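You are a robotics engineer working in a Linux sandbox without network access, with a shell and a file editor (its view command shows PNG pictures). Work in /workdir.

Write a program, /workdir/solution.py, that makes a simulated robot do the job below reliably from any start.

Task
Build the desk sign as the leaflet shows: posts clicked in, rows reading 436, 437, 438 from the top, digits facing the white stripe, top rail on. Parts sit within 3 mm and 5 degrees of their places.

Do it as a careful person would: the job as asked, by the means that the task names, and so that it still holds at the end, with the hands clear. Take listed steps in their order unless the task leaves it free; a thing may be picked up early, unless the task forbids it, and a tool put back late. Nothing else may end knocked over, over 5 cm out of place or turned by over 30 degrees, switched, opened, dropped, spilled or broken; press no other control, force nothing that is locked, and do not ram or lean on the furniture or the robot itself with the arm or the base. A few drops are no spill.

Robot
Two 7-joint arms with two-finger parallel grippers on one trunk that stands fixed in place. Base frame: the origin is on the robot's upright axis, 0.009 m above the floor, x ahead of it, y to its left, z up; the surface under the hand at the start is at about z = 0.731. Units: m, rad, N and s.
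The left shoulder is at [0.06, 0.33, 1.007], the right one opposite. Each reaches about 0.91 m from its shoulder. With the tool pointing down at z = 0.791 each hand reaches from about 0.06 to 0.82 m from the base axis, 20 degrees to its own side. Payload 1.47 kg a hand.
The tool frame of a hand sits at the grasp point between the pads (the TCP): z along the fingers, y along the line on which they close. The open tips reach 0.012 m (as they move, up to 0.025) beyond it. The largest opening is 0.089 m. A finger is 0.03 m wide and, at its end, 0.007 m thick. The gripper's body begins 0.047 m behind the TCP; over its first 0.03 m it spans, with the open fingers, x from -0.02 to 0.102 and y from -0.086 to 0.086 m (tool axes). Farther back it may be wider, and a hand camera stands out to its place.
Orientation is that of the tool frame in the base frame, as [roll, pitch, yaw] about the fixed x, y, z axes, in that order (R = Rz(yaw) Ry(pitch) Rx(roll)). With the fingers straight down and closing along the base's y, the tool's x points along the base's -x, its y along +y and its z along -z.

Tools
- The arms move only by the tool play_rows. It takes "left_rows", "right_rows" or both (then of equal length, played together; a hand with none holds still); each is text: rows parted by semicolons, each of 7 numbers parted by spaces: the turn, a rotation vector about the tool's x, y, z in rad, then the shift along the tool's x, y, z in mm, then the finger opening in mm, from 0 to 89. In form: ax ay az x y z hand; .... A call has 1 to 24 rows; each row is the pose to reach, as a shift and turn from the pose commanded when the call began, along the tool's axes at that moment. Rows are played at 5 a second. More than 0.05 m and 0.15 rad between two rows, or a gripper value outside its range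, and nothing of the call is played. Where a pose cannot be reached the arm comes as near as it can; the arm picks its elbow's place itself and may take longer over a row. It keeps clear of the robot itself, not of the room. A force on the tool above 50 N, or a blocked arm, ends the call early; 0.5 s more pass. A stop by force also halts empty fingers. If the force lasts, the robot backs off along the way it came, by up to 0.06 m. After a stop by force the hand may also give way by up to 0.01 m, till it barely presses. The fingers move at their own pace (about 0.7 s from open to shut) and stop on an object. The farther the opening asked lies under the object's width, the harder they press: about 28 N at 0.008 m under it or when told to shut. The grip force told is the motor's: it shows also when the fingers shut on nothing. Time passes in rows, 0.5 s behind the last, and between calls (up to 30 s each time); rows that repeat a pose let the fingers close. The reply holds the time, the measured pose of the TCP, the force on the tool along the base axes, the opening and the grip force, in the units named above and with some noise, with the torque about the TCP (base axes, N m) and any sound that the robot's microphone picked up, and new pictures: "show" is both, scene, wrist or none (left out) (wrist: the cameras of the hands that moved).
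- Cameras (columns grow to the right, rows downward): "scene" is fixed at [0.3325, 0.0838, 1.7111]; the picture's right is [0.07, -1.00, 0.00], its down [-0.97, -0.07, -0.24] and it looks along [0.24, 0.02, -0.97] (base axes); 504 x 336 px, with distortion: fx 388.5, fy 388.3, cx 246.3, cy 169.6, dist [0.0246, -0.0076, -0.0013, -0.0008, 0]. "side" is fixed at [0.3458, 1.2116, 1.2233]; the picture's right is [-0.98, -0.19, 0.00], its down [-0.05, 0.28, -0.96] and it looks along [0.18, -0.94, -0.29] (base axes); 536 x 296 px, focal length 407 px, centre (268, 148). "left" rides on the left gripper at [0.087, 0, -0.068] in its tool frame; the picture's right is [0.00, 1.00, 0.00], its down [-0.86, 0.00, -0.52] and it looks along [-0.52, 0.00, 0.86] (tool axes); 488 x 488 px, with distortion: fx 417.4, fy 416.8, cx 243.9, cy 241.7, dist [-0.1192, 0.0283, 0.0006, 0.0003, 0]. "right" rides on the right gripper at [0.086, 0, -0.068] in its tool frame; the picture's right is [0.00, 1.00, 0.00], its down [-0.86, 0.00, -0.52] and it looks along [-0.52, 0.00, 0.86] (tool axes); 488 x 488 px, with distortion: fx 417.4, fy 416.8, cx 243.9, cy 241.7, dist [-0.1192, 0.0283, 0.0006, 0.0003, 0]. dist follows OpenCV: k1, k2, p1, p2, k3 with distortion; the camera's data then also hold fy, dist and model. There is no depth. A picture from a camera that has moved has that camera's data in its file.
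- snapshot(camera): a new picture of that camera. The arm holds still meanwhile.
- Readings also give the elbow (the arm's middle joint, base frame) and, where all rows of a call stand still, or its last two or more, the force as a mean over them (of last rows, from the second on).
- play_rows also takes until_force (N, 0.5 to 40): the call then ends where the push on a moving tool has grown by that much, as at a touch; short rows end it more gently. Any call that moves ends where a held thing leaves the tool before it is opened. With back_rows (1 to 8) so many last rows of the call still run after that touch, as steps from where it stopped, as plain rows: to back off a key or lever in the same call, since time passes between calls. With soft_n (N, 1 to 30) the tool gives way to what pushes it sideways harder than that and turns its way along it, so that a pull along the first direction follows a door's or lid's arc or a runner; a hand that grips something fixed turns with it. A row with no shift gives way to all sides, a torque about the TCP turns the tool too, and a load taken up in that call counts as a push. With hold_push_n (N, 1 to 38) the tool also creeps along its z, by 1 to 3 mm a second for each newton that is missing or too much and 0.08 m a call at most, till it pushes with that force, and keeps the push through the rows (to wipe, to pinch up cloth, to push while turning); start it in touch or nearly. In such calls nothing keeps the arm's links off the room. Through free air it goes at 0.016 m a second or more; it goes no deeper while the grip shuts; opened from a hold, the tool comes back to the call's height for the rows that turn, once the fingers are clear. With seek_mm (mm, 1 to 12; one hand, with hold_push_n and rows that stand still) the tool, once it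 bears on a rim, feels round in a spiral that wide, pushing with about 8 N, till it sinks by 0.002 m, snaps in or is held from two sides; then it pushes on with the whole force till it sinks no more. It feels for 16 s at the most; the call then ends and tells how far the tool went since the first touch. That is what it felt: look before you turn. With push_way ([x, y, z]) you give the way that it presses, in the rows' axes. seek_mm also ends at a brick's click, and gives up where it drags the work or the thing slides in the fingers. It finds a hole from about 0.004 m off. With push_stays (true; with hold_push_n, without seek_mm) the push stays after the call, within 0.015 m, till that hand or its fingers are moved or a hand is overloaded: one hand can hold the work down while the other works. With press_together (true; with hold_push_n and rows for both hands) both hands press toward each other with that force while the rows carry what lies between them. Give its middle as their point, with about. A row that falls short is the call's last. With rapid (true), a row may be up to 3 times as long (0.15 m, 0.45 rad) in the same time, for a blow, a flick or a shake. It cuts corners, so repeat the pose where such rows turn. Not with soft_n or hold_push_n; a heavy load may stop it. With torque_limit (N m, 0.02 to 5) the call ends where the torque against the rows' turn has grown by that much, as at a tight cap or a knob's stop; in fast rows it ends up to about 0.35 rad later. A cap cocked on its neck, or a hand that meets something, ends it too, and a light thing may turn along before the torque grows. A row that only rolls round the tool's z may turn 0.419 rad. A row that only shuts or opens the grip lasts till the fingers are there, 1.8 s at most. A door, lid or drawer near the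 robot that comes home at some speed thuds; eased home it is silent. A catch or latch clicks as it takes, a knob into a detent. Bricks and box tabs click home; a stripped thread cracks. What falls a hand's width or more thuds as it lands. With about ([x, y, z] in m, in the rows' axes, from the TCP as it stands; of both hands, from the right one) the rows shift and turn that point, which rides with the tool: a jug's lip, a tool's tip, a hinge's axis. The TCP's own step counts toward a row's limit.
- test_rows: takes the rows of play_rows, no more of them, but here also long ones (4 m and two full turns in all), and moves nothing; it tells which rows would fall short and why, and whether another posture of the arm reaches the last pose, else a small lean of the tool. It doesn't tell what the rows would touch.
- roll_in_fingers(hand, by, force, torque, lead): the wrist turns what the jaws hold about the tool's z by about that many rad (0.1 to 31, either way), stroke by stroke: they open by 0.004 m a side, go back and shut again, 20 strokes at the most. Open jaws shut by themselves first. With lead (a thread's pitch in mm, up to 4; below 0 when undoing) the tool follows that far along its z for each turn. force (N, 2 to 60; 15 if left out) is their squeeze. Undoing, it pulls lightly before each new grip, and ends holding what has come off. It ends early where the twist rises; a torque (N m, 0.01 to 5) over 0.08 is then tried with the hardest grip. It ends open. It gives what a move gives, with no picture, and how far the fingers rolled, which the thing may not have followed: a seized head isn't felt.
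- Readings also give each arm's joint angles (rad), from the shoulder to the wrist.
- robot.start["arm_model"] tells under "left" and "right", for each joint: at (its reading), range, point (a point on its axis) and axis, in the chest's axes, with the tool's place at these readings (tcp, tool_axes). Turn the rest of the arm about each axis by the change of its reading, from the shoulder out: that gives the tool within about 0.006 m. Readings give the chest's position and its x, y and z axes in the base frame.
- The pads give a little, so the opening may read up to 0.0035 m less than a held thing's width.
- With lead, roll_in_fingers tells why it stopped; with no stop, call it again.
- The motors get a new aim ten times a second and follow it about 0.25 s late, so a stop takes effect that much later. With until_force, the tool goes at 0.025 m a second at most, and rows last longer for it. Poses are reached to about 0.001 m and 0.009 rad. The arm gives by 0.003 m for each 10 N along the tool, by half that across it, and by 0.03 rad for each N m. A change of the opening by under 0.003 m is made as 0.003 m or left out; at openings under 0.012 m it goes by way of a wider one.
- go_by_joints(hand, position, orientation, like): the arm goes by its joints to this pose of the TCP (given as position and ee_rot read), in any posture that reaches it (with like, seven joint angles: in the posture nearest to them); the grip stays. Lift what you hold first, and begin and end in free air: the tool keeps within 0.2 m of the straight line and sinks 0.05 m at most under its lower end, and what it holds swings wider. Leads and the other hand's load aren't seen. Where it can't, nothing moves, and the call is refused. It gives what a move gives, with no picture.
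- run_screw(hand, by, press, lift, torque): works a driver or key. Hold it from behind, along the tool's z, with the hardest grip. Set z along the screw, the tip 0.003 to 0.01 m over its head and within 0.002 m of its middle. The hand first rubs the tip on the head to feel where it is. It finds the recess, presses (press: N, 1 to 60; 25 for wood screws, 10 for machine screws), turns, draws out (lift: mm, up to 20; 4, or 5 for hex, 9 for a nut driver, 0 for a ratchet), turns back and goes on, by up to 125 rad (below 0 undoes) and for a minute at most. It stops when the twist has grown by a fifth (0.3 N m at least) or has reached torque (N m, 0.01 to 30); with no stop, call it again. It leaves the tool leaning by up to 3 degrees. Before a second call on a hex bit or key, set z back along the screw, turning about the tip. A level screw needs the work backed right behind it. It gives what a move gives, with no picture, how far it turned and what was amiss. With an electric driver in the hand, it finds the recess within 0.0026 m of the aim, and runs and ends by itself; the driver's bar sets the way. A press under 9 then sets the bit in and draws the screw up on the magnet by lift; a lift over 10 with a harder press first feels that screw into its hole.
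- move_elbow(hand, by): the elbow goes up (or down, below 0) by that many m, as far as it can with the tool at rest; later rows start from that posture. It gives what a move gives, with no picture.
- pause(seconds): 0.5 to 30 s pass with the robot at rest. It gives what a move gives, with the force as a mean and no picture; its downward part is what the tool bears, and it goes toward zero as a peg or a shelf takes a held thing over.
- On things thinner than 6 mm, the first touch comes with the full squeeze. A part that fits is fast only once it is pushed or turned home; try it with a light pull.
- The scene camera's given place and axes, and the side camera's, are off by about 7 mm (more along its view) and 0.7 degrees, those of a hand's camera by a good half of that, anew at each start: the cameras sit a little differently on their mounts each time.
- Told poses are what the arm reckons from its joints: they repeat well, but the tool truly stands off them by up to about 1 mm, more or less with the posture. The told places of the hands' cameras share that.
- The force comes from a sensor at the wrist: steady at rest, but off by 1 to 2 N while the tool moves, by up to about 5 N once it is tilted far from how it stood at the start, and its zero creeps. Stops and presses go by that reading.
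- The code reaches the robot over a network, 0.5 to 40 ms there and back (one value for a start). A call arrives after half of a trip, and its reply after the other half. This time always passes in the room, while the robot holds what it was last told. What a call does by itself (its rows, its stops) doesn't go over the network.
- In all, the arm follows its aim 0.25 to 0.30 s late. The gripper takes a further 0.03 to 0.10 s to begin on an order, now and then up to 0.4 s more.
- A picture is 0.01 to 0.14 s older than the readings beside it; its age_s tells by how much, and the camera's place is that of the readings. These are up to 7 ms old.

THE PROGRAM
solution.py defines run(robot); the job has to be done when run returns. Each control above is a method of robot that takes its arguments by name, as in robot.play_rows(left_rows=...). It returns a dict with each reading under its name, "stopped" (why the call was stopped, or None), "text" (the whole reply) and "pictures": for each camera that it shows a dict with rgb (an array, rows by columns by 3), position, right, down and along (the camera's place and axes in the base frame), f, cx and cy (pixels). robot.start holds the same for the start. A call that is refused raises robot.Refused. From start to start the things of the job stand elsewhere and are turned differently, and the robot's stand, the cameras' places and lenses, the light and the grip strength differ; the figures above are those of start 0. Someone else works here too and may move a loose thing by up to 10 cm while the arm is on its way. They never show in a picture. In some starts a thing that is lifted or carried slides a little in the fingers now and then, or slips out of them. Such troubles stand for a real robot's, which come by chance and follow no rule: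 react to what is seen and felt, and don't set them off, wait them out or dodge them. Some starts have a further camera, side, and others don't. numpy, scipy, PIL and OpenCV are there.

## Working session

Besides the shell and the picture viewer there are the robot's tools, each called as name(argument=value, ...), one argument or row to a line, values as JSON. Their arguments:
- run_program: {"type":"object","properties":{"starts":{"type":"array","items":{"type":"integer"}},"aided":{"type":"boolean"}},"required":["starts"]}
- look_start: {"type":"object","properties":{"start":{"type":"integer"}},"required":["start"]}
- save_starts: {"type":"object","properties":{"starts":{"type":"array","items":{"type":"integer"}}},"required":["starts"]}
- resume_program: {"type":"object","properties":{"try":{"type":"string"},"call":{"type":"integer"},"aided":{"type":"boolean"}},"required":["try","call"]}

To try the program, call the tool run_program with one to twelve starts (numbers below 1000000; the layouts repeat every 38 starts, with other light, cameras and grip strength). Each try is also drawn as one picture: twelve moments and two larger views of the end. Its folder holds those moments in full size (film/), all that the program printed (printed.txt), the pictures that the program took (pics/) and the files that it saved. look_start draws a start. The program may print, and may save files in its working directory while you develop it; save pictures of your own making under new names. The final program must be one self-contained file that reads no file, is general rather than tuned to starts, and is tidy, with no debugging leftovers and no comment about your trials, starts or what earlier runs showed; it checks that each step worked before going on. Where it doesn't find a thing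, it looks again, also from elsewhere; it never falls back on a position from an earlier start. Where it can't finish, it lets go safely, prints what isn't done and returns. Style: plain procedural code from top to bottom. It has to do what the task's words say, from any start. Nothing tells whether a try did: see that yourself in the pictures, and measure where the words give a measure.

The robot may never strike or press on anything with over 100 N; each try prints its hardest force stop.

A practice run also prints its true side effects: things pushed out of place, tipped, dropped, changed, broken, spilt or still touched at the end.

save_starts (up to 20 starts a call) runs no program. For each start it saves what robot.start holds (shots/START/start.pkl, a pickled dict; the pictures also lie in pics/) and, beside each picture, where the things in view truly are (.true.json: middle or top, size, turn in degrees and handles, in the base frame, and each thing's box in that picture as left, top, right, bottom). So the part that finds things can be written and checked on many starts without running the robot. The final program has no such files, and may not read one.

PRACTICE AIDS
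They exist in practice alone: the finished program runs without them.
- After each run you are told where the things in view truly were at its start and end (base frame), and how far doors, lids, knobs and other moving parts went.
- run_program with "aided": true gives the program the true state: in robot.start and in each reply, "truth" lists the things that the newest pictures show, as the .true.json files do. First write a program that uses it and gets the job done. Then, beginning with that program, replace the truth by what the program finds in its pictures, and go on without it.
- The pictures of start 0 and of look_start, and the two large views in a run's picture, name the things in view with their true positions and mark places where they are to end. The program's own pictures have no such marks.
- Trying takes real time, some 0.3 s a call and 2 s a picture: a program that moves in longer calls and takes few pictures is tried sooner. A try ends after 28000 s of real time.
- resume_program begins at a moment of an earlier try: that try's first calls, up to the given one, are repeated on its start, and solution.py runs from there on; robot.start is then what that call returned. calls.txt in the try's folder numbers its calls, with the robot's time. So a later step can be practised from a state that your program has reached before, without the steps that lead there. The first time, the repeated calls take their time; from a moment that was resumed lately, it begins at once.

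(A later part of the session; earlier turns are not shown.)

run_program(
  starts=[0,6,10,12,14,15,17,18,19,20,22,33],
  aided=true,
)

```text
start 0: the program ran to its end; ended at 233 s after 178 calls; force stops 0; side effects: none; picture: runs/010_start0/film.png
truly, at the start (base frame, m): number four tile middle [0.547, 0.296, 0.76], turned -93.0 degrees; number three tile middle [0.619, 0.349, 0.76], turned -93.0 degrees; number eight tile middle [0.528, -0.086, 0.76], turned -93.0 degrees; number four tile middle [0.614, 0.238, 0.76], turned -93.0 degrees; number three tile middle [0.531, -0.031, 0.76], turned -93.0 degrees; number seven tile middle [0.598, -0.09, 0.76], turned -93.0 degrees; number four tile middle [0.595, -0.145, 0.76], turned -93.0 degrees; number three tile middle [0.544, 0.241, 0.76], turned -93.0 degrees; number six tile middle [0.617, 0.293, 0.76], turned -93.0 degrees; sign top rail middle [0.514, 0.089, 0.748], turned 88.0 degrees; grooved post middle [0.688, 0.314, 0.81], turned -93.0 degrees; grooved post middle [0.685, 0.256, 0.81], turned -93.0 degrees; grooved post middle [0.669, -0.059, 0.81], turned -93.0 degrees; grooved post middle [0.667, -0.117, 0.81], turned -93.0 degrees; number two tile middle [0.549, 0.352, 0.76], turned -93.0 degrees; filler cap middle [0.498, -0.301, 0.74], turned 87.0 degrees
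truly, at the end (base frame, m): number four tile middle [0.587, 0.302, 0.76], turned 94.0 degrees; number three tile middle [0.62, 0.349, 0.76], turned -93.0 degrees; number eight tile middle [0.528, -0.086, 0.76], turned -93.0 degrees; number four tile middle [0.614, 0.239, 0.76], turned -93.0 degrees; number three tile middle [0.531, -0.031, 0.76], turned -93.0 degrees; number seven tile middle [0.598, -0.09, 0.76], turned -93.0 degrees; number four tile middle [0.595, -0.145, 0.76], turned -93.0 degrees; number three tile middle [0.544, 0.242, 0.76], turned -93.0 degrees; number six tile middle [0.616, 0.293, 0.76], turned -93.0 degrees; sign top rail middle [0.514, 0.089, 0.748], turned 88.0 degrees; grooved post middle [0.687, 0.314, 0.81], turned -93.0 degrees; grooved post middle [0.685, 0.256, 0.81], turned -93.0 degrees; grooved post middle [0.669, -0.059, 0.81], turned -93.0 degrees; grooved post middle [0.667, -0.117, 0.81], turned -93.0 degrees; number two tile middle [0.549, 0.352, 0.76], turned -93.0 degrees; sign foot middle [0.66, 0.099, 0.751], turned -93.0 degrees
J right t 1.8 [ 0.3499 -0.3506  1.0804] err [-0.1 -0.6  0.4] [ 6. -3. -0.] F [-0.2, 0.7, -0.4] T [-0.11, -0.03, -0.01] w 0.0888 0.1 []
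J left t 3.7 [0.5741 0.2954 1.002 ] err [ 0.5 -0.2  0.4] [ 4.  2. -4.] F [-0.3, 0.3, -0.1] T [-0.03, -0.05, 0.0] w 0.0888 0.0 []
 left t 29.4 [0.6349 0.1742 0.9445] err [-26.8  39.7   3.9] [ 5. -1.  1.] F [0.2, 0.0, 0.1] T [-0.01, 0.01, 0.0] w 0.0 22.6 ['heard: thud', 'stopped in row 5 (left hand): the held thing left the tool; ']
LOST 1 after 3.0
SLID2 3 from [-0.4 -0.3 26. ] to (array([-0.5, -0.1, 28.3]), 0, -93.0)
SLID2 5 from [-0.3  0.1 25.8] to (array([-0.5,  0.3, 28. ]), 0, -93.0)
SLID 6 from [-0.5 -0.1 26.1] to (array([-1. ,  0.5, 28.7]), 0, -93.0)
SLID2 6 from [-0.5 -0.1 26.1] to (array([-1.5,  0.2, 31. ]), 1, -93.0)
SLID 8 from [-0.3  0.4 25.8] to (array([-1.4,  0.1, 30.4]), 1, -93.0)
SLID2 8 from [-0.3  0.4 25.8] to (array([-1.9, -0.1, 29.6]), 1, -93.0)
SLID2 12 from [ 0.   0.3 26.8] to (array([ 0.3, -0.2, 30.2]), 3, -93.0)
 left t 231.2 [0.6203 0.356  0.7902] err [0.6 0.5 1.9] [ 2.  0. -1.] F [0.1, -0.1, -0.1] T [-0.02, 0.01, 0.01] w 0.0056 26.5 ['stopped in row 6 (left hand): the force on the tool changed ']

start 6: the program ran to its end; ended at 239 s after 184 calls; force stops 0; side effects: none; picture: runs/010_start6/film.png
truly, at the start (base frame, m): number four tile middle [0.467, 0.254, 0.777], turned -83.0 degrees; number three tile middle [0.535, 0.322, 0.777], turned -83.0 degrees; number eight tile middle [0.515, -0.154, 0.777], turned -83.0 degrees; number four tile middle [0.549, 0.204, 0.777], turned -83.0 degrees; number three tile middle [0.508, -0.095, 0.777], turned -83.0 degrees; number seven tile middle [0.59, -0.146, 0.777], turned -83.0 degrees; number four tile middle [0.597, -0.205, 0.777], turned -83.0 degrees; number three tile middle [0.474, 0.195, 0.777], turned -83.0 degrees; number six tile middle [0.542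, 0.263, 0.777], turned -83.0 degrees; sign top rail middle [0.475, 0.061, 0.765], turned 64.0 degrees; grooved post middle [0.614, 0.297, 0.831], turned -83.0 degrees; grooved post middle [0.621, 0.236, 0.831], turned -83.0 degrees; grooved post middle [0.66, -0.101, 0.831], turned -83.0 degrees; grooved post middle [0.667, -0.163, 0.831], turned -83.0 degrees; number five tile middle [0.583, -0.086, 0.777], turned -83.0 degrees; number two tile middle [0.46, 0.314, 0.777], turned -83.0 degrees
truly, at the end (base frame, m): number four tile middle [0.468, 0.254, 0.777], turned -83.0 degrees; number three tile middle [0.536, 0.323, 0.777], turned -83.0 degrees; number eight tile middle [0.515, -0.154, 0.777], turned -83.0 degrees; number four tile middle [0.549, 0.203, 0.777], turned -83.0 degrees; number three tile middle [0.508, -0.095, 0.777], turned -83.0 degrees; number seven tile middle [0.59, -0.146, 0.777], turned -83.0 degrees; number four tile middle [0.597, -0.205, 0.777], turned -83.0 degrees; number three tile middle [0.475, 0.194, 0.777], turned -83.0 degrees; number six tile middle [0.542, 0.263, 0.777], turned -83.0 degrees; sign top rail middle [0.475, 0.061, 0.765], turned 64.0 degrees; grooved post middle [0.614, 0.297, 0.831], turned -83.0 degrees; grooved post middle [0.621, 0.236, 0.831], turned -83.0 degrees; grooved post middle [0.66, -0.101, 0.831], turned -83.0 degrees; grooved post middle [0.667, -0.163, 0.831], turned -83.0 degrees; number two tile middle [0.461, 0.313, 0.777], turned -83.0 degrees; sign parts board middle [0.561, 0.058, 0.759], turned -83.0 degrees
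J right t 2.2 [ 0.3501 -0.3489  1.0802] err [0.1 1.1 0.2] [ 2. -3. -1.] F [0.1, 0.2, -0.1] T [-0.02, 0.02, 0.0] w 0.0887 0.1 []
J left t 3.8 [0.4973 0.2576 1.0361] err [ 1.  -0.2 -0.5] [ 2. -3.  3.] F [0.2, 0.3, 0.0] T [-0.05, 0.02, 0.0] w 0.0887 0.1 []
 left t 237.1 [0.4745 0.2003 0.8118] err [ 0.7 -1.3  4.8] [-0.  2. -1.] F [-0.5, 0.2, -0.3] T [-0.04, -0.06, 0.01] w 0.006 26.7 ['stopped in row 6 (left hand): the force on the tool changed ']

start 10: the program ran to its end; ended at 239 s after 184 calls; force stops 1, the hardest at 50 N; side effects: none; picture: runs/010_start10/film.png
truly, at the start (base frame, m): number four tile middle [0.494, 0.191, 0.766], turned -86.0 degrees; number three tile middle [0.558, 0.25, 0.766], turned -86.0 degrees; number eight tile middle [0.521, -0.185, 0.766], turned -86.0 degrees; number four tile middle [0.566, 0.141, 0.766], turned -86.0 degrees; number three tile middle [0.517, -0.131, 0.766], turned -86.0 degrees; number seven tile middle [0.59, -0.18, 0.766], turned -86.0 degrees; number four tile middle [0.593, -0.235, 0.766], turned -86.0 degrees; number three tile middle [0.498, 0.136, 0.766], turned -86.0 degrees; number six tile middle [0.562, 0.196, 0.766], turned -86.0 degrees; sign top rail middle [0.488, 0.038, 0.755], turned 28.0 degrees; grooved post middle [0.629, 0.224, 0.816], turned -86.0 degrees; grooved post middle [0.633, 0.168, 0.816], turned -86.0 degrees; grooved post middle [0.656, -0.143, 0.816], turned -86.0 degrees; grooved post middle [0.66, -0.199, 0.816], turned -86.0 degrees; number two tile middle [0.49, 0.245, 0.766], turned -86.0 degrees; sign parts board middle [0.571, 0.007, 0.75], turned -86.0 degrees
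truly, at the end (base frame, m): number four tile middle [0.492, 0.191, 0.766], turned -86.0 degrees; number three tile middle [0.557, 0.25, 0.766], turned -86.0 degrees; number eight tile middle [0.521, -0.186, 0.766], turned -86.0 degrees; number four tile middle [0.565, 0.141, 0.766], turned -86.0 degrees; number three tile middle [0.517, -0.131, 0.766], turned -86.0 degrees; number seven tile middle [0.589, -0.18, 0.766], turned -86.0 degrees; number four tile middle [0.593, -0.235, 0.766], turned -86.0 degrees; number three tile middle [0.497, 0.137, 0.766], turned -86.0 degrees; number six tile middle [0.562, 0.196, 0.766], turned -86.0 degrees; sign top rail middle [0.487, 0.038, 0.755], turned 28.0 degrees; grooved post middle [0.628, 0.224, 0.816], turned -86.0 degrees; grooved post middle [0.633, 0.168, 0.816], turned -87.0 degrees; grooved post middle [0.656, -0.143, 0.816], turned -86.0 degrees; grooved post middle [0.66, -0.199, 0.816], turned -86.0 degrees; number two tile middle [0.493, 0.245, 0.766], turned -86.0 degrees; sign parts board middle [0.571, 0.007, 0.75], turned -86.0 degrees
J right t 1.9 [ 0.3501 -0.35    1.0795] err [ 0.1  0.  -0.5] [ 3. -0.  2.] F [-0.2, 0.3, 0.2] T [-0.04, -0.04, 0.0] w 0.0889 0.1 []
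J left t 3.6 [0.5203 0.1926 1.0042] err [ 0.5  0.2 -0.1] [ 2.  3. -2.] F [-0.2, 0.6, 0.0] T [-0.08, -0.04, 0.0] w 0.0889 0.2 []
 left t 188.3 [0.5629 0.2017 0.8387] err [ 1.3 -0.2 16.9] [-0. -1.  1.] F [-0.3, 0.4, 0.4] T [-0.04, -0.05, 0.01] w 0.0221 0.1 ['stopped in row 4 (left hand): the force on the tool passed i']

start 12: the program ran to its end; ended at 264 s after 184 calls; force stops 0; side effects: none; picture: runs/010_start12/film.png
truly, at the start (base frame, m): number four tile middle [0.487, 0.254, 0.768], turned -84.0 degrees; number three tile middle [0.557, 0.322, 0.768], turned -84.0 degrees; number eight tile middle [0.532, -0.164, 0.768], turned -84.0 degrees; number four tile middle [0.57, 0.201, 0.768], turned -84.0 degrees; number three tile middle [0.526, -0.103, 0.768], turned -84.0 degrees; number seven tile middle [0.608, -0.156, 0.768], turned -84.0 degrees; number four tile middle [0.615, -0.216, 0.768], turned -84.0 degrees; number three tile middle [0.494, 0.193, 0.768], turned -84.0 degrees; number six tile middle [0.563, 0.262, 0.768], turned -84.0 degrees; sign top rail middle [0.467, 0.033, 0.753], turned 104.0 degrees; grooved post middle [0.637, 0.296, 0.824], turned -84.0 degrees; grooved post middle [0.643, 0.234, 0.824], turned -84.0 degrees; grooved post middle [0.681, -0.111, 0.824], turned -84.0 degrees; grooved post middle [0.687, -0.174, 0.824], turned -84.0 degrees; number two tile middle [0.481, 0.314, 0.768], turned -84.0 degrees; number five tile middle [0.602, -0.095, 0.768], turned -84.0 degrees
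truly, at the end (base frame, m): number four tile middle [0.486, 0.254, 0.768], turned -84.0 degrees; number three tile middle [0.556, 0.323, 0.768], turned -84.0 degrees; number eight tile middle [0.532, -0.164, 0.768], turned -84.0 degrees; number four tile middle [0.569, 0.201, 0.768], turned -84.0 degrees; number three tile middle [0.526, -0.104, 0.768], turned -84.0 degrees; number seven tile middle [0.608, -0.156, 0.768], turned -84.0 degrees; number four tile middle [0.615, -0.216, 0.768], turned -84.0 degrees; number three tile middle [0.493, 0.193, 0.768], turned -84.0 degrees; number six tile middle [0.563, 0.262, 0.768], turned -84.0 degrees; sign top rail middle [0.467, 0.033, 0.753], turned 104.0 degrees; grooved post middle [0.637, 0.296, 0.824], turned -84.0 degrees; grooved post middle [0.643, 0.234, 0.824], turned -84.0 degrees; grooved post middle [0.681, -0.111, 0.824], turned -84.0 degrees; grooved post middle [0.687, -0.174, 0.824], turned -84.0 degrees; number two tile middle [0.48, 0.314, 0.768], turned -84.0 degrees; sign parts board middle [0.581, 0.052, 0.75], turned -84.0 degrees
J right t 1.8 [ 0.3498 -0.3498  1.0794] err [-0.2  0.2 -0.6] [ 1. -1.  4.] F [0.0, 0.3, 0.3] T [-0.03, 0.01, 0.0] w 0.0888 0.1 []
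J left t 3.9 [0.5171 0.2569 1.0344] err [ 0.6 -0.1  0.5] [1. 4. 1.] F [-0.2, -0.3, 0.2] T [0.04, -0.03, 0.0] w 0.0888 0.0 []
 left t 39.7 [0.4882 0.2598 0.8046] err [ 1.6 -0.6  5.3] [-0. -2.  0.] F [-0.8, -0.2, 0.8] T [0.04, -0.11, 0.05] w 0.0064 27.7 ['stopped in row 6 (left hand): the force on the tool changed ']

start 14: the program ran to its end; ended at 245 s after 181 calls; force stops 0; side effects: none; picture: runs/010_start14/film.png
truly, at the start (base frame, m): number four tile middle [0.471, 0.366, 0.771], turned -85.0 degrees; number three tile middle [0.543, 0.434, 0.771], turned -85.0 degrees; number eight tile middle [0.504, -0.056, 0.771], turned -85.0 degrees; number four tile middle [0.553, 0.311, 0.771], turned -85.0 degrees; number three tile middle [0.499, 0.005, 0.771], turned -85.0 degrees; number seven tile middle [0.581, -0.05, 0.771], turned -85.0 degrees; number four tile middle [0.586, -0.111, 0.771], turned -85.0 degrees; number three tile middle [0.476, 0.305, 0.771], turned -85.0 degrees; number six tile middle [0.548, 0.373, 0.771], turned -85.0 degrees; sign top rail middle [0.437, 0.235, 0.756], turned -78.0 degrees; grooved post middle [0.623, 0.405, 0.827], turned -85.0 degrees; grooved post middle [0.628, 0.342, 0.827], turned -85.0 degrees; grooved post middle [0.656, -0.007, 0.827], turned -85.0 degrees; grooved post middle [0.661, -0.07, 0.827], turned -85.0 degrees; number two tile middle [0.466, 0.428, 0.771], turned -85.0 degrees; number five tile middle [0.577, 0.011, 0.771], turned -85.0 degrees
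truly, at the end (base frame, m): number four tile middle [0.47, 0.367, 0.771], turned -86.0 degrees; number three tile middle [0.566, 0.359, 0.771], turned -86.0 degrees; number eight tile middle [0.504, -0.056, 0.771], turned -85.0 degrees; number four tile middle [0.552, 0.311, 0.771], turned -85.0 degrees; number three tile middle [0.499, 0.005, 0.771], turned -85.0 degrees; number seven tile middle [0.581, -0.05, 0.771], turned -85.0 degrees; number four tile middle [0.586, -0.111, 0.771], turned -85.0 degrees; number three tile middle [0.476, 0.305, 0.771], turned -86.0 degrees; number six tile middle [0.548, 0.372, 0.771], turned -85.0 degrees; sign top rail middle [0.437, 0.235, 0.756], turned -78.0 degrees; grooved post middle [0.622, 0.405, 0.827], turned -85.0 degrees; grooved post middle [0.628, 0.342, 0.827], turned -85.0 degrees; grooved post middle [0.656, -0.007, 0.827], turned -85.0 degrees; grooved post middle [0.661, -0.07, 0.827], turned -85.0 degrees; number two tile middle [0.466, 0.428, 0.771], turned -85.0 degrees; purple cutting middle [0.492, -0.333, 0.798], turned 175.0 degrees
J right t 2.4 [ 0.3513 -0.349   1.0808] err [1.3 1.  0.8] [-3.  0.  2.] F [-0.2, -0.2, -0.2] T [0.03, -0.04, 0.0] w 0.0888 0.2 []
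J left t 8.5 [0.5006 0.3686 1.0383] err [ 0.  -0.  -0.3] [-4. -2.  2.] F [0.0, -0.2, 0.1] T [0.03, 0.0, 0.0] w 0.0888 0.1 []
SLID 0 from [-1.3  0.2 28.1] to (array([-2.8, -0.2, 33.6]), 0, -85.0)
SLID2 0 from [-1.3  0.2 28.1] to (array([-3.5, -0.4, 37.5]), 0, -85.0)
 left t 25.4 [0.4756 0.3112 0.808 ] err [ 0.2 -0.3  5.9] [-2. -1. -1.] F [0.6, -1.1, -0.7] T [0.14, 0.08, -0.03] w 0.0064 27.4 ['stopped in row 6 (left hand): the force on the tool changed ']
SLID2 3 from [ 0.  -0.1 28.2] to (array([-3. ,  0.5, 38.7]), 2, -85.0)
 left t 82.6 [0.5484 0.3785 0.8099] err [ 0.9 -0.4  7.8] [ 5. -0.  0.] F [0.3, -0.6, -0.7] T [0.08, 0.03, -0.01] w 0.0064 27.4 ['stopped in row 6 (left hand): the force on the tool changed ']
SLID2 4 from [-0.3 -1.2 28.1] to (array([-2.7,  0.3, 36.4]), 2, -85.0)
 left t 101.6 [0.4704 0.3736 0.8073] err [-0.1  0.9  5.2] [-2.  1. -0.] F [-0.1, -0.3, 0.1] T [0.09, 0.03, -0.01] w 0.0064 27.5 ['stopped in row 6 (left hand): the force on the tool changed ']
SLID2 10 from [-1.1 -1.  28. ] to (array([-3.1, -0.7, 33.6]), 0, -85.0)
 left t 223.2 [0.5413 0.4394 0.9689] err [-1.3 -0.7 -0.2] [ 0. -3.  1.] F [-0.1, -0.9, -0.8] T [0.11, 0.0, 0.0] w 0.0 22.9 ['heard: thud', 'stopped in row 7 (left hand): the held thing left the tool; ']
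LOST 11 after 7.1

start 15: the program ran to its end; ended at 245 s after 184 calls; force stops 1, the hardest at 141 N; side effects: none; picture: runs/010_start15/film.png
truly, at the start (base frame, m): number four tile middle [0.543, 0.226, 0.776], turned -91.0 degrees; number three tile middle [0.613, 0.278, 0.776], turned -91.0 degrees; number eight tile middle [0.534, -0.145, 0.776], turned -91.0 degrees; number four tile middle [0.61, 0.171, 0.776], turned -91.0 degrees; number three tile middle [0.535, -0.091, 0.776], turned -91.0 degrees; number seven tile middle [0.602, -0.147, 0.776], turned -91.0 degrees; number four tile middle [0.6, -0.201, 0.776], turned -91.0 degrees; number three tile middle [0.542, 0.173, 0.776], turned -91.0 degrees; number six tile middle [0.611, 0.225, 0.776], turned -91.0 degrees; sign top rail middle [0.496, 0.008, 0.764], turned 8.0 degrees; grooved post middle [0.68, 0.246, 0.825], turned -91.0 degrees; grooved post middle [0.678, 0.19, 0.825], turned -91.0 degrees; grooved post middle [0.67, -0.116, 0.825], turned -91.0 degrees; grooved post middle [0.669, -0.172, 0.825], turned -91.0 degrees; number two tile middle [0.545, 0.28, 0.776], turned -91.0 degrees; sign parts board middle [0.602, 0.039, 0.76], turned -91.0 degrees
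truly, at the end (base frame, m): number four tile middle [0.543, 0.227, 0.776], turned -91.0 degrees; number three tile middle [0.594, 0.282, 0.766], turned -91.0 degrees; number eight tile middle [0.533, -0.145, 0.776], turned -91.0 degrees; number four tile middle [0.648, 0.207, 0.768], turned -1.0 degrees; number three tile middle [0.534, -0.091, 0.776], turned -91.0 degrees; number seven tile middle [0.601, -0.147, 0.776], turned -91.0 degrees; number four tile middle [0.6, -0.2, 0.776], turned -91.0 degrees; number three tile middle [0.541, 0.172, 0.776], turned -91.0 degrees; number six tile middle [0.606, 0.225, 0.776], turned -91.0 degrees; sign top rail middle [0.495, 0.008, 0.764], turned 8.0 degrees; grooved post middle [0.678, 0.246, 0.825], turned -91.0 degrees; grooved post middle [0.676, 0.191, 0.825], turned -91.0 degrees; grooved post middle [0.67, -0.116, 0.825], turned -91.0 degrees; grooved post middle [0.668, -0.171, 0.825], turned -91.0 degrees; number two tile middle [0.544, 0.281, 0.776], turned -91.0 degrees; sign parts board middle [0.601, 0.039, 0.76], turned -91.0 degrees
J right t 1.7 [ 0.3499 -0.3501  1.0803] err [-0.1 -0.1  0.3] [3. 3. 2.] F [-0.3, -0.1, 0.0] T [0.0, -0.04, 0.0] w 0.0887 0.1 []
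J left t 3.3 [0.5698 0.2257 1.0109] err [0.3 0.  0.2] [ 1. -2.  0.] F [-0.2, 0.3, -0.1] T [-0.05, -0.03, 0.0] w 0.0887 0.1 []
SLID 3 from [ 1.7 -5.1 17.5] to (array([ 1.4,  0.3, 17.5]), 1, -91.0)
SLID2 3 from [ 1.7 -5.1 17.5] to (array([ 1.7,  0.1, 17.6]), 5, -91.0)
 left t 75.6 [0.622  0.1765 0.846 ] err [11.9 -0.7 41.8] [  5. -92.   3.] F [-0.2, 1.3, 2.8] T [-0.14, -0.15, -0.02] w 0.0055 26.4 ['stopped in row 3 (left hand): the force on the tool changed ']
SLID 4 from [ 0.6 -4.  24.2] to (array([ 0.8, -0.1, 24.1]), 0, -91.0)
SLID2 4 from [ 0.6 -4.  24.2] to (array([ 0.5,  0.2, 24.6]), 0, -91.0)
 left t 94.0 [0.6123 0.285  0.8071] err [-0.6  0.1  2.9] [ 0.  8. -2.] F [-0.3, 0.9, 0.2] T [-0.13, -0.03, 0.02] w 0.0055 27.0 ['stopped in row 6 (left hand): the force on the tool changed ']
 left t 111.3 [0.5439 0.233  0.8073] err [0.2 0.2 3.1] [-1. -2. -1.] F [-0.3, 0.9, 0.4] T [-0.14, -0.05, 0.03] w 0.0055 27.3 ['stopped in row 6 (left hand): the force on the tool changed ']
 left t 129.2 [0.5454 0.2867 0.8087] err [0.3 0.  4.5] [2. 1. 2.] F [-0.3, 1.0, 0.3] T [-0.14, -0.04, 0.02] w 0.0055 26.9 ['stopped in row 6 (left hand): the force on the tool changed ']
 left t 135.8 [0.6125 0.23   0.8197] err [ 1.  -1.  18.5] [ 10. -34.   4.] F [-0.2, 0.4, 3.1] T [-0.13, 0.01, 0.01] w 0.0228 0.1 ['stopped in row 8 (left hand): the force on the tool passed i']
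SLID 7 from [-5.4  3.5 45. ] to (array([-175.3,   12.8,  134.5]), 90, -1.0)
SLID2 7 from [-5.4  3.5 45. ] to (array([-5.7,  1.2, 46.4]), 2, -91.0)
 left t 146.8 [0.6116 0.2314 0.8223] err [ 0.1  0.4 18.1] [-0.  1. -4.] F [-0.5, 1.0, 1.4] T [-0.11, -0.04, 0.02] w 0.0 22.6 ['stopped in row 3 (left hand): the force on the tool changed ']
 left t 168.0 [0.5456 0.286  0.8076] err [ 0.5 -0.7  3.4] [  2. -10.   3.] F [0.1, 0.7, 0.2] T [-0.14, 0.0, 0.01] w 0.0055 26.2 ['stopped in row 6 (left hand): the force on the tool changed ']

start 17: the program ran to its end; ended at 229 s after 177 calls; force stops 0; side effects: none; picture: runs/010_start17/film.png
truly, at the start (base frame, m): number four tile middle [0.536, 0.176, 0.77], turned -87.0 degrees; number three tile middle [0.603, 0.235, 0.77], turned -87.0 degrees; number eight tile middle [0.554, -0.208, 0.77], turned -87.0 degrees; number four tile middle [0.609, 0.123, 0.77], turned -87.0 degrees; number three tile middle [0.551, -0.153, 0.77], turned -87.0 degrees; number seven tile middle [0.624, -0.205, 0.77], turned -87.0 degrees; number four tile middle [0.627, -0.261, 0.77], turned -87.0 degrees; number three tile middle [0.539, 0.12, 0.77], turned -87.0 degrees; number six tile middle [0.606, 0.179, 0.77], turned -87.0 degrees; sign top rail middle [0.52, -0.003, 0.759], turned -78.0 degrees; grooved post middle [0.675, 0.206, 0.821], turned -87.0 degrees; grooved post middle [0.678, 0.149, 0.821], turned -87.0 degrees; grooved post middle [0.693, -0.168, 0.821], turned -87.0 degrees; grooved post middle [0.695, -0.226, 0.821], turned -87.0 degrees; number two tile middle [0.533, 0.232, 0.77], turned -87.0 degrees; number five tile middle [0.621, -0.149, 0.77], turned -87.0 degrees
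truly, at the end (base frame, m): number four tile middle [0.536, 0.177, 0.77], turned -87.0 degrees; number three tile middle [0.603, 0.235, 0.77], turned -87.0 degrees; number eight tile middle [0.554, -0.209, 0.77], turned -87.0 degrees; number four tile middle [0.609, 0.123, 0.77], turned -87.0 degrees; number three tile middle [0.551, -0.153, 0.77], turned -87.0 degrees; number seven tile middle [0.624, -0.205, 0.77], turned -87.0 degrees; number four tile middle [0.626, -0.261, 0.77], turned -87.0 degrees; number three tile middle [0.499, 0.128, 0.752], turned -98.0 degrees; number six tile middle [0.606, 0.179, 0.77], turned -87.0 degrees; sign top rail middle [0.519, -0.004, 0.759], turned -78.0 degrees; grooved post middle [0.675, 0.207, 0.821], turned -87.0 degrees; grooved post middle [0.678, 0.149, 0.821], turned -87.0 degrees; grooved post middle [0.692, -0.168, 0.821], turned -87.0 degrees; grooved post middle [0.695, -0.226, 0.821], turned -87.0 degrees; number two tile middle [0.533, 0.231, 0.77], turned -87.0 degrees; sign parts board middle [0.61, -0.013, 0.754], turned -87.0 degrees
J right t 1.8 [ 0.3502 -0.3502  1.0797] err [ 0.2 -0.2 -0.3] [ 3. -5. -1.] F [-0.2, 0.1, 0.2] T [-0.02, -0.03, 0.01] w 0.0888 0.1 []
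J left t 3.4 [0.5637 0.1773 1.0126] err [ 0.6  0.3 -0.4] [-4.  4. -2.] F [-0.1, 0.0, -0.4] T [0.01, -0.03, 0.0] w 0.0888 0.0 []
 left t 10.8 [0.5385 0.1267 0.9521] err [  0.    0.2 -14.1] [-0. -2.  1.] F [0.2, 0.0, -0.4] T [-0.01, 0.01, 0.0] w 0.0 22.6 ['stopped in row 5 (left hand): the held thing left the tool; ']
LOST 0 after 1.4
SLID2 4 from [-0.2 -0.5 26.8] to (array([-1.4,  0.3, 29.4]), 0, -87.0)

start 18: the program ran to its end; ended at 244 s after 184 calls; force stops 0; side effects: none; picture: runs/010_start18/film.png
truly, at the start (base frame, m): number four tile middle [0.496, 0.249, 0.765], turned -87.0 degrees; number three tile middle [0.562, 0.307, 0.765], turned -87.0 degrees; number eight tile middle [0.513, -0.13, 0.765], turned -87.0 degrees; number four tile middle [0.567, 0.197, 0.765], turned -87.0 degrees; number three tile middle [0.511, -0.075, 0.765], turned -87.0 degrees; number seven tile middle [0.582, -0.126, 0.765], turned -87.0 degrees; number four tile middle [0.585, -0.181, 0.765], turned -87.0 degrees; number three tile middle [0.498, 0.194, 0.765], turned -87.0 degrees; number six tile middle [0.565, 0.252, 0.765], turned -87.0 degrees; sign top rail middle [0.51, 0.06, 0.754], turned -87.0 degrees; grooved post middle [0.633, 0.279, 0.815], turned -87.0 degrees; grooved post middle [0.635, 0.222, 0.815], turned -87.0 degrees; grooved post middle [0.65, -0.09, 0.815], turned -87.0 degrees; grooved post middle [0.653, -0.147, 0.815], turned -87.0 degrees; number two tile middle [0.493, 0.304, 0.765], turned -87.0 degrees; sign parts board middle [0.569, 0.063, 0.749], turned -87.0 degrees
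truly, at the end (base frame, m): number four tile middle [0.496, 0.25, 0.765], turned -87.0 degrees; number three tile middle [0.562, 0.307, 0.765], turned -88.0 degrees; number eight tile middle [0.513, -0.13, 0.765], turned -87.0 degrees; number four tile middle [0.567, 0.198, 0.765], turned -87.0 degrees; number three tile middle [0.511, -0.075, 0.765], turned -87.0 degrees; number seven tile middle [0.582, -0.126, 0.765], turned -87.0 degrees; number four tile middle [0.585, -0.181, 0.765], turned -87.0 degrees; number three tile middle [0.499, 0.193, 0.765], turned -87.0 degrees; number six tile middle [0.565, 0.253, 0.765], turned -87.0 degrees; sign top rail middle [0.51, 0.06, 0.754], turned -87.0 degrees; grooved post middle [0.633, 0.279, 0.815], turned -87.0 degrees; grooved post middle [0.635, 0.222, 0.815], turned -89.0 degrees; grooved post middle [0.65, -0.09, 0.815], turned -87.0 degrees; grooved post middle [0.653, -0.147, 0.815], turned -87.0 degrees; number two tile middle [0.493, 0.304, 0.765], turned -87.0 degrees; sign parts board middle [0.569, 0.063, 0.749], turned -87.0 degrees
J right t 2.3 [ 0.3509 -0.3493  1.0798] err [ 0.9  0.7 -0.2] [-4. -2.  2.] F [-0.1, 0.2, -0.1] T [-0.03, 0.0, 0.0] w 0.0887 0.0 []
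J left t 4.4 [0.5222 0.2496 1.0044] err [ 0.  -0.5  0. ] [ 4.  2. -2.] F [-0.6, -0.1, 0.0] T [0.02, -0.09, 0.0] w 0.0887 0.0 []
 left t 184.7 [0.5665 0.2039 0.7947] err [-0.5  0.3  1.1] [-2.  1.  1.] F [0.0, -0.7, 0.6] T [0.0, -0.01, 0.01] w 0.0056 27.0 ['stopped in row 6 (left hand): the force on the tool changed ']
 left t 223.8 [0.5622 0.3138 0.7968] err [0.3 0.3 3.2] [ 5.  2. -6.] F [-0.7, 0.0, -0.2] T [0.0, -0.09, 0.03] w 0.0056 27.2 ['stopped in row 6 (left hand): the force on the tool changed ']

start 19: the program ran to its end; ended at 236 s after 184 calls; force stops 0; side effects: none; picture: runs/010_start19/film.png
truly, at the start (base frame, m): number four tile middle [0.527, 0.174, 0.772], turned -88.0 degrees; number three tile middle [0.597, 0.233, 0.772], turned -88.0 degrees; number eight tile middle [0.538, -0.217, 0.772], turned -88.0 degrees; number four tile middle [0.6, 0.119, 0.772], turned -88.0 degrees; number three tile middle [0.536, -0.16, 0.772], turned -88.0 degrees; number seven tile middle [0.609, -0.215, 0.772], turned -88.0 degrees; number four tile middle [0.611, -0.272, 0.772], turned -88.0 degrees; number three tile middle [0.529, 0.117, 0.772], turned -88.0 degrees; number six tile middle [0.599, 0.176, 0.772], turned -88.0 degrees; sign top rail middle [0.525, 0.012, 0.76], turned -142.0 degrees; grooved post middle [0.669, 0.202, 0.823], turned -88.0 degrees; grooved post middle [0.671, 0.144, 0.823], turned -88.0 degrees; grooved post middle [0.68, -0.179, 0.823], turned -88.0 degrees; grooved post middle [0.681, -0.238, 0.823], turned -88.0 degrees; number two tile middle [0.526, 0.231, 0.772], turned -88.0 degrees; number five tile middle [0.608, -0.158, 0.772], turned -88.0 degrees
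truly, at the end (base frame, m): number four tile middle [0.528, 0.173, 0.772], turned -88.0 degrees; number three tile middle [0.597, 0.232, 0.772], turned -89.0 degrees; number eight tile middle [0.538, -0.217, 0.772], turned -88.0 degrees; number four tile middle [0.6, 0.119, 0.772], turned -89.0 degrees; number three tile middle [0.536, -0.16, 0.772], turned -88.0 degrees; number seven tile middle [0.609, -0.215, 0.772], turned -88.0 degrees; number four tile middle [0.611, -0.272, 0.772], turned -88.0 degrees; number three tile middle [0.529, 0.118, 0.772], turned -89.0 degrees; number six tile middle [0.599, 0.176, 0.772], turned -88.0 degrees; sign top rail middle [0.525, 0.012, 0.76], turned -142.0 degrees; grooved post middle [0.669, 0.202, 0.823], turned -88.0 degrees; grooved post middle [0.671, 0.144, 0.823], turned -88.0 degrees; grooved post middle [0.679, -0.179, 0.823], turned -88.0 degrees; grooved post middle [0.681, -0.238, 0.823], turned -88.0 degrees; number two tile middle [0.526, 0.231, 0.772], turned -89.0 degrees; sign parts board middle [0.599, -0.02, 0.755], turned -88.0 degrees
J right t 1.8 [ 0.3499 -0.3505  1.0806] err [-0.1 -0.5  0.6] [ 2.  1. -0.] F [0.6, 0.1, 0.7] T [-0.03, 0.05, -0.01] w 0.0888 0.1 []
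J left t 3.4 [0.5549 0.1744 1.018 ] err [ 0.4 -0.3 -0.4] [-3. -0.  1.] F [-0.1, 0.0, -0.4] T [0.0, -0.01, -0.01] w 0.0888 0.1 []

start 20: the program ran to its end; ended at 248 s after 184 calls; force stops 0; side effects: none; picture: runs/010_start20/film.png
truly, at the start (base frame, m): number four tile middle [0.488, 0.23, 0.768], turned -88.0 degrees; number three tile middle [0.563, 0.294, 0.768], turned -88.0 degrees; number eight tile middle [0.502, -0.191, 0.768], turned -88.0 degrees; number four tile middle [0.567, 0.172, 0.768], turned -88.0 degrees; number three tile middle [0.5, -0.13, 0.768], turned -88.0 degrees; number seven tile middle [0.578, -0.188, 0.768], turned -88.0 degrees; number four tile middle [0.58, -0.249, 0.768], turned -88.0 degrees; number three tile middle [0.49, 0.169, 0.768], turned -88.0 degrees; number six tile middle [0.565, 0.233, 0.768], turned -88.0 degrees; sign top rail middle [0.478, 0.019, 0.755], turned -54.0 degrees; grooved post middle [0.641, 0.261, 0.823], turned -88.0 degrees; grooved post middle [0.643, 0.198, 0.823], turned -88.0 degrees; grooved post middle [0.654, -0.149, 0.823], turned -88.0 degrees; grooved post middle [0.656, -0.212, 0.823], turned -88.0 degrees; number five tile middle [0.576, -0.127, 0.768], turned -88.0 degrees; number two tile middle [0.486, 0.291, 0.768], turned -88.0 degrees
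truly, at the end (base frame, m): number four tile middle [0.488, 0.23, 0.768], turned -88.0 degrees; number three tile middle [0.563, 0.294, 0.768], turned -88.0 degrees; number eight tile middle [0.502, -0.191, 0.768], turned -88.0 degrees; number four tile middle [0.566, 0.172, 0.768], turned -88.0 degrees; number three tile middle [0.5, -0.13, 0.768], turned -88.0 degrees; number seven tile middle [0.578, -0.188, 0.768], turned -88.0 degrees; number four tile middle [0.58, -0.249, 0.768], turned -88.0 degrees; number three tile middle [0.49, 0.169, 0.768], turned -88.0 degrees; number six tile middle [0.565, 0.233, 0.768], turned -88.0 degrees; sign top rail middle [0.478, 0.019, 0.755], turned -54.0 degrees; grooved post middle [0.641, 0.261, 0.823], turned -88.0 degrees; grooved post middle [0.643, 0.198, 0.823], turned -88.0 degrees; grooved post middle [0.654, -0.149, 0.823], turned -88.0 degrees; grooved post middle [0.656, -0.212, 0.823], turned -88.0 degrees; number two tile middle [0.486, 0.291, 0.768], turned -88.0 degrees; sign parts board middle [0.566, 0.022, 0.75], turned -88.0 degrees
J right t 1.9 [ 0.3495 -0.3498  1.0797] err [-0.5  0.2 -0.3] [ 5. -4. -2.] F [-0.3, -0.1, 0.1] T [0.02, -0.05, 0.0] w 0.0889 0.0 []
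J left t 4.0 [0.5177 0.2305 1.033 ] err [-0.1 -0.3 -0.1] [-2.  3. -1.] F [0.0, 0.1, 0.1] T [-0.01, 0.0, 0.01] w 0.0889 0.0 []
 left t 128.5 [0.4913 0.1744 0.8034] err [ 1.2 -1.   5.1] [-0.  2.  1.] F [0.3, -0.2, -0.2] T [0.04, 0.05, 0.0] w 0.0065 27.1 ['stopped in row 6 (left hand): the force on the tool changed ']

start 22: the program ran to its end; ended at 245 s after 184 calls; force stops 0; side effects: none; picture: runs/010_start22/film.png
truly, at the start (base frame, m): number four tile middle [0.54, 0.275, 0.763], turned -90.0 degrees; number three tile middle [0.614, 0.333, 0.763], turned -90.0 degrees; number eight tile middle [0.541, -0.13, 0.763], turned -90.0 degrees; number four tile middle [0.614, 0.216, 0.763], turned -90.0 degrees; number three tile middle [0.541, -0.071, 0.763], turned -90.0 degrees; number seven tile middle [0.615, -0.13, 0.763], turned -90.0 degrees; number four tile middle [0.615, -0.188, 0.763], turned -90.0 degrees; number three tile middle [0.541, 0.216, 0.763], turned -90.0 degrees; number six tile middle [0.614, 0.275, 0.763], turned -90.0 degrees; sign top rail middle [0.547, 0.072, 0.75], turned -90.0 degrees; grooved post middle [0.688, 0.3, 0.816], turned -90.0 degrees; grooved post middle [0.688, 0.24, 0.816], turned -90.0 degrees; grooved post middle [0.689, -0.094, 0.816], turned -90.0 degrees; grooved post middle [0.689, -0.155, 0.816], turned -90.0 degrees; number two tile middle [0.54, 0.333, 0.763], turned -90.0 degrees; sign parts board middle [0.61, 0.073, 0.745], turned -90.0 degrees
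truly, at the end (base frame, m): number four tile middle [0.539, 0.275, 0.763], turned -90.0 degrees; number three tile middle [0.613, 0.334, 0.763], turned -90.0 degrees; number eight tile middle [0.541, -0.13, 0.763], turned -90.0 degrees; number four tile middle [0.614, 0.216, 0.763], turned -90.0 degrees; number three tile middle [0.541, -0.071, 0.763], turned -90.0 degrees; number seven tile middle [0.615, -0.13, 0.763], turned -90.0 degrees; number four tile middle [0.615, -0.188, 0.763], turned -90.0 degrees; number three tile middle [0.54, 0.216, 0.763], turned -90.0 degrees; number six tile middle [0.613, 0.276, 0.766], turned -90.0 degrees; sign top rail middle [0.547, 0.072, 0.75], turned -90.0 degrees; grooved post middle [0.688, 0.3, 0.816], turned -90.0 degrees; grooved post middle [0.688, 0.24, 0.816], turned -90.0 degrees; grooved post middle [0.689, -0.094, 0.816], turned -90.0 degrees; grooved post middle [0.689, -0.155, 0.816], turned -90.0 degrees; number two tile middle [0.541, 0.333, 0.763], turned -90.0 degrees; sign parts board middle [0.61, 0.073, 0.745], turned -90.0 degrees
J right t 1.7 [ 0.3496 -0.3503  1.0796] err [-0.4 -0.3 -0.4] [ 4.  2. -2.] F [0.2, 0.3, 0.1] T [-0.05, 0.04, 0.0] w 0.0888 0.1 []
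J left t 4.2 [0.569  0.2754 1.0177] err [ 0.3  0.7 -0.3] [-4.  1. -1.] F [-0.1, 0.1, -0.2] T [-0.01, -0.01, -0.01] w 0.0888 0.1 []
SLID 2 from [-1.  -0.2 26.2] to (array([-2. ,  0.4, 32.6]), 0, -90.0)
SLID2 2 from [-1.  -0.2 26.2] to (array([-2.3, -0.4, 32.5]), 0, -90.0)
 left t 61.0 [0.541  0.3393 0.7944] err [ 0.7 -0.5  1.8] [-0.  1. -1.] F [-0.2, 0.8, 1.0] T [-0.08, -0.04, 0.0] w 0.006 27.0 ['stopped in row 6 (left hand): the force on the tool changed ']
SLID 4 from [-0.5 -0.4 26.1] to (array([-2.2, -0.2, 32.3]), 0, -90.0)
SLID2 4 from [-0.5 -0.4 26.1] to (array([-2.7, -0.3, 34.2]), 0, -90.0)
 left t 99.3 [0.6138 0.3404 0.7966] err [-0.3  0.5  4. ] [-0.  2. -1.] F [-0.2, 0.7, 0.7] T [-0.07, -0.02, 0.01] w 0.006 27.6 ['stopped in row 6 (left hand): the force on the tool changed ']
SLID 7 from [-1.  -0.8 26.8] to (array([-6.5, -0.3, 44. ]), 9, -90.0)
SLID2 7 from [-1.  -0.8 26.8] to (array([-6.8,  0.6, 43.4]), 11, -90.0)
 left t 153.2 [0.6147 0.2806 0.8106] err [ 0.5 -0.7 18. ] [-0.  0.  1.] F [0.0, 0.6, 1.3] T [-0.08, -0.05, 0.01] w 0.006 27.1 ['stopped in row 3 (left hand): the force on the tool changed ']

start 33: the program ran to its end; ended at 241 s after 184 calls; force stops 0; side effects: none; picture: runs/010_start33/film.png
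truly, at the start (base frame, m): number four tile middle [0.493, 0.248, 0.763], turned -89.0 degrees; number three tile middle [0.565, 0.308, 0.763], turned -89.0 degrees; number eight tile middle [0.501, -0.154, 0.763], turned -89.0 degrees; number four tile middle [0.567, 0.191, 0.763], turned -89.0 degrees; number three tile middle [0.5, -0.096, 0.763], turned -89.0 degrees; number seven tile middle [0.574, -0.153, 0.763], turned -89.0 degrees; number four tile middle [0.575, -0.211, 0.763], turned -89.0 degrees; number three tile middle [0.494, 0.19, 0.763], turned -89.0 degrees; number six tile middle [0.566, 0.25, 0.763], turned -89.0 degrees; sign top rail middle [0.461, 0.103, 0.751], turned 170.0 degrees; grooved post middle [0.639, 0.276, 0.816], turned -89.0 degrees; grooved post middle [0.64, 0.216, 0.816], turned -89.0 degrees; grooved post middle [0.647, -0.116, 0.816], turned -89.0 degrees; grooved post middle [0.648, -0.177, 0.816], turned -89.0 degrees; number two tile middle [0.491, 0.306, 0.763], turned -89.0 degrees; number five tile middle [0.573, -0.095, 0.763], turned -89.0 degrees
truly, at the end (base frame, m): number four tile middle [0.492, 0.248, 0.763], turned -88.0 degrees; number three tile middle [0.565, 0.309, 0.763], turned -88.0 degrees; number eight tile middle [0.501, -0.155, 0.763], turned -89.0 degrees; number four tile middle [0.567, 0.192, 0.763], turned -88.0 degrees; number three tile middle [0.499, -0.096, 0.763], turned -89.0 degrees; number seven tile middle [0.574, -0.153, 0.763], turned -89.0 degrees; number four tile middle [0.575, -0.211, 0.763], turned -89.0 degrees; number three tile middle [0.493, 0.19, 0.763], turned -88.0 degrees; number six tile middle [0.566, 0.25, 0.763], turned -88.0 degrees; sign top rail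 middle [0.461, 0.103, 0.751], turned 170.0 degrees; grooved post middle [0.639, 0.276, 0.816], turned -89.0 degrees; grooved post middle [0.64, 0.216, 0.816], turned -89.0 degrees; grooved post middle [0.647, -0.116, 0.816], turned -89.0 degrees; grooved post middle [0.648, -0.177, 0.816], turned -89.0 degrees; number two tile middle [0.491, 0.307, 0.763], turned -88.0 degrees; sign parts board middle [0.565, 0.048, 0.746], turned -89.0 degrees
J right t 1.9 [ 0.3495 -0.3508  1.0794] err [-0.5 -0.8 -0.6] [2. 1. 2.] F [0.0, 0.1, 0.1] T [-0.01, 0.01, 0.0] w 0.089 0.0 []
J left t 4.0 [0.5209 0.2487 1.0169] err [ 0.2 -0.  -0.3] [4. 2. 3.] F [0.3, -0.3, 0.1] T [0.04, 0.04, -0.01] w 0.089 0.1 []
```

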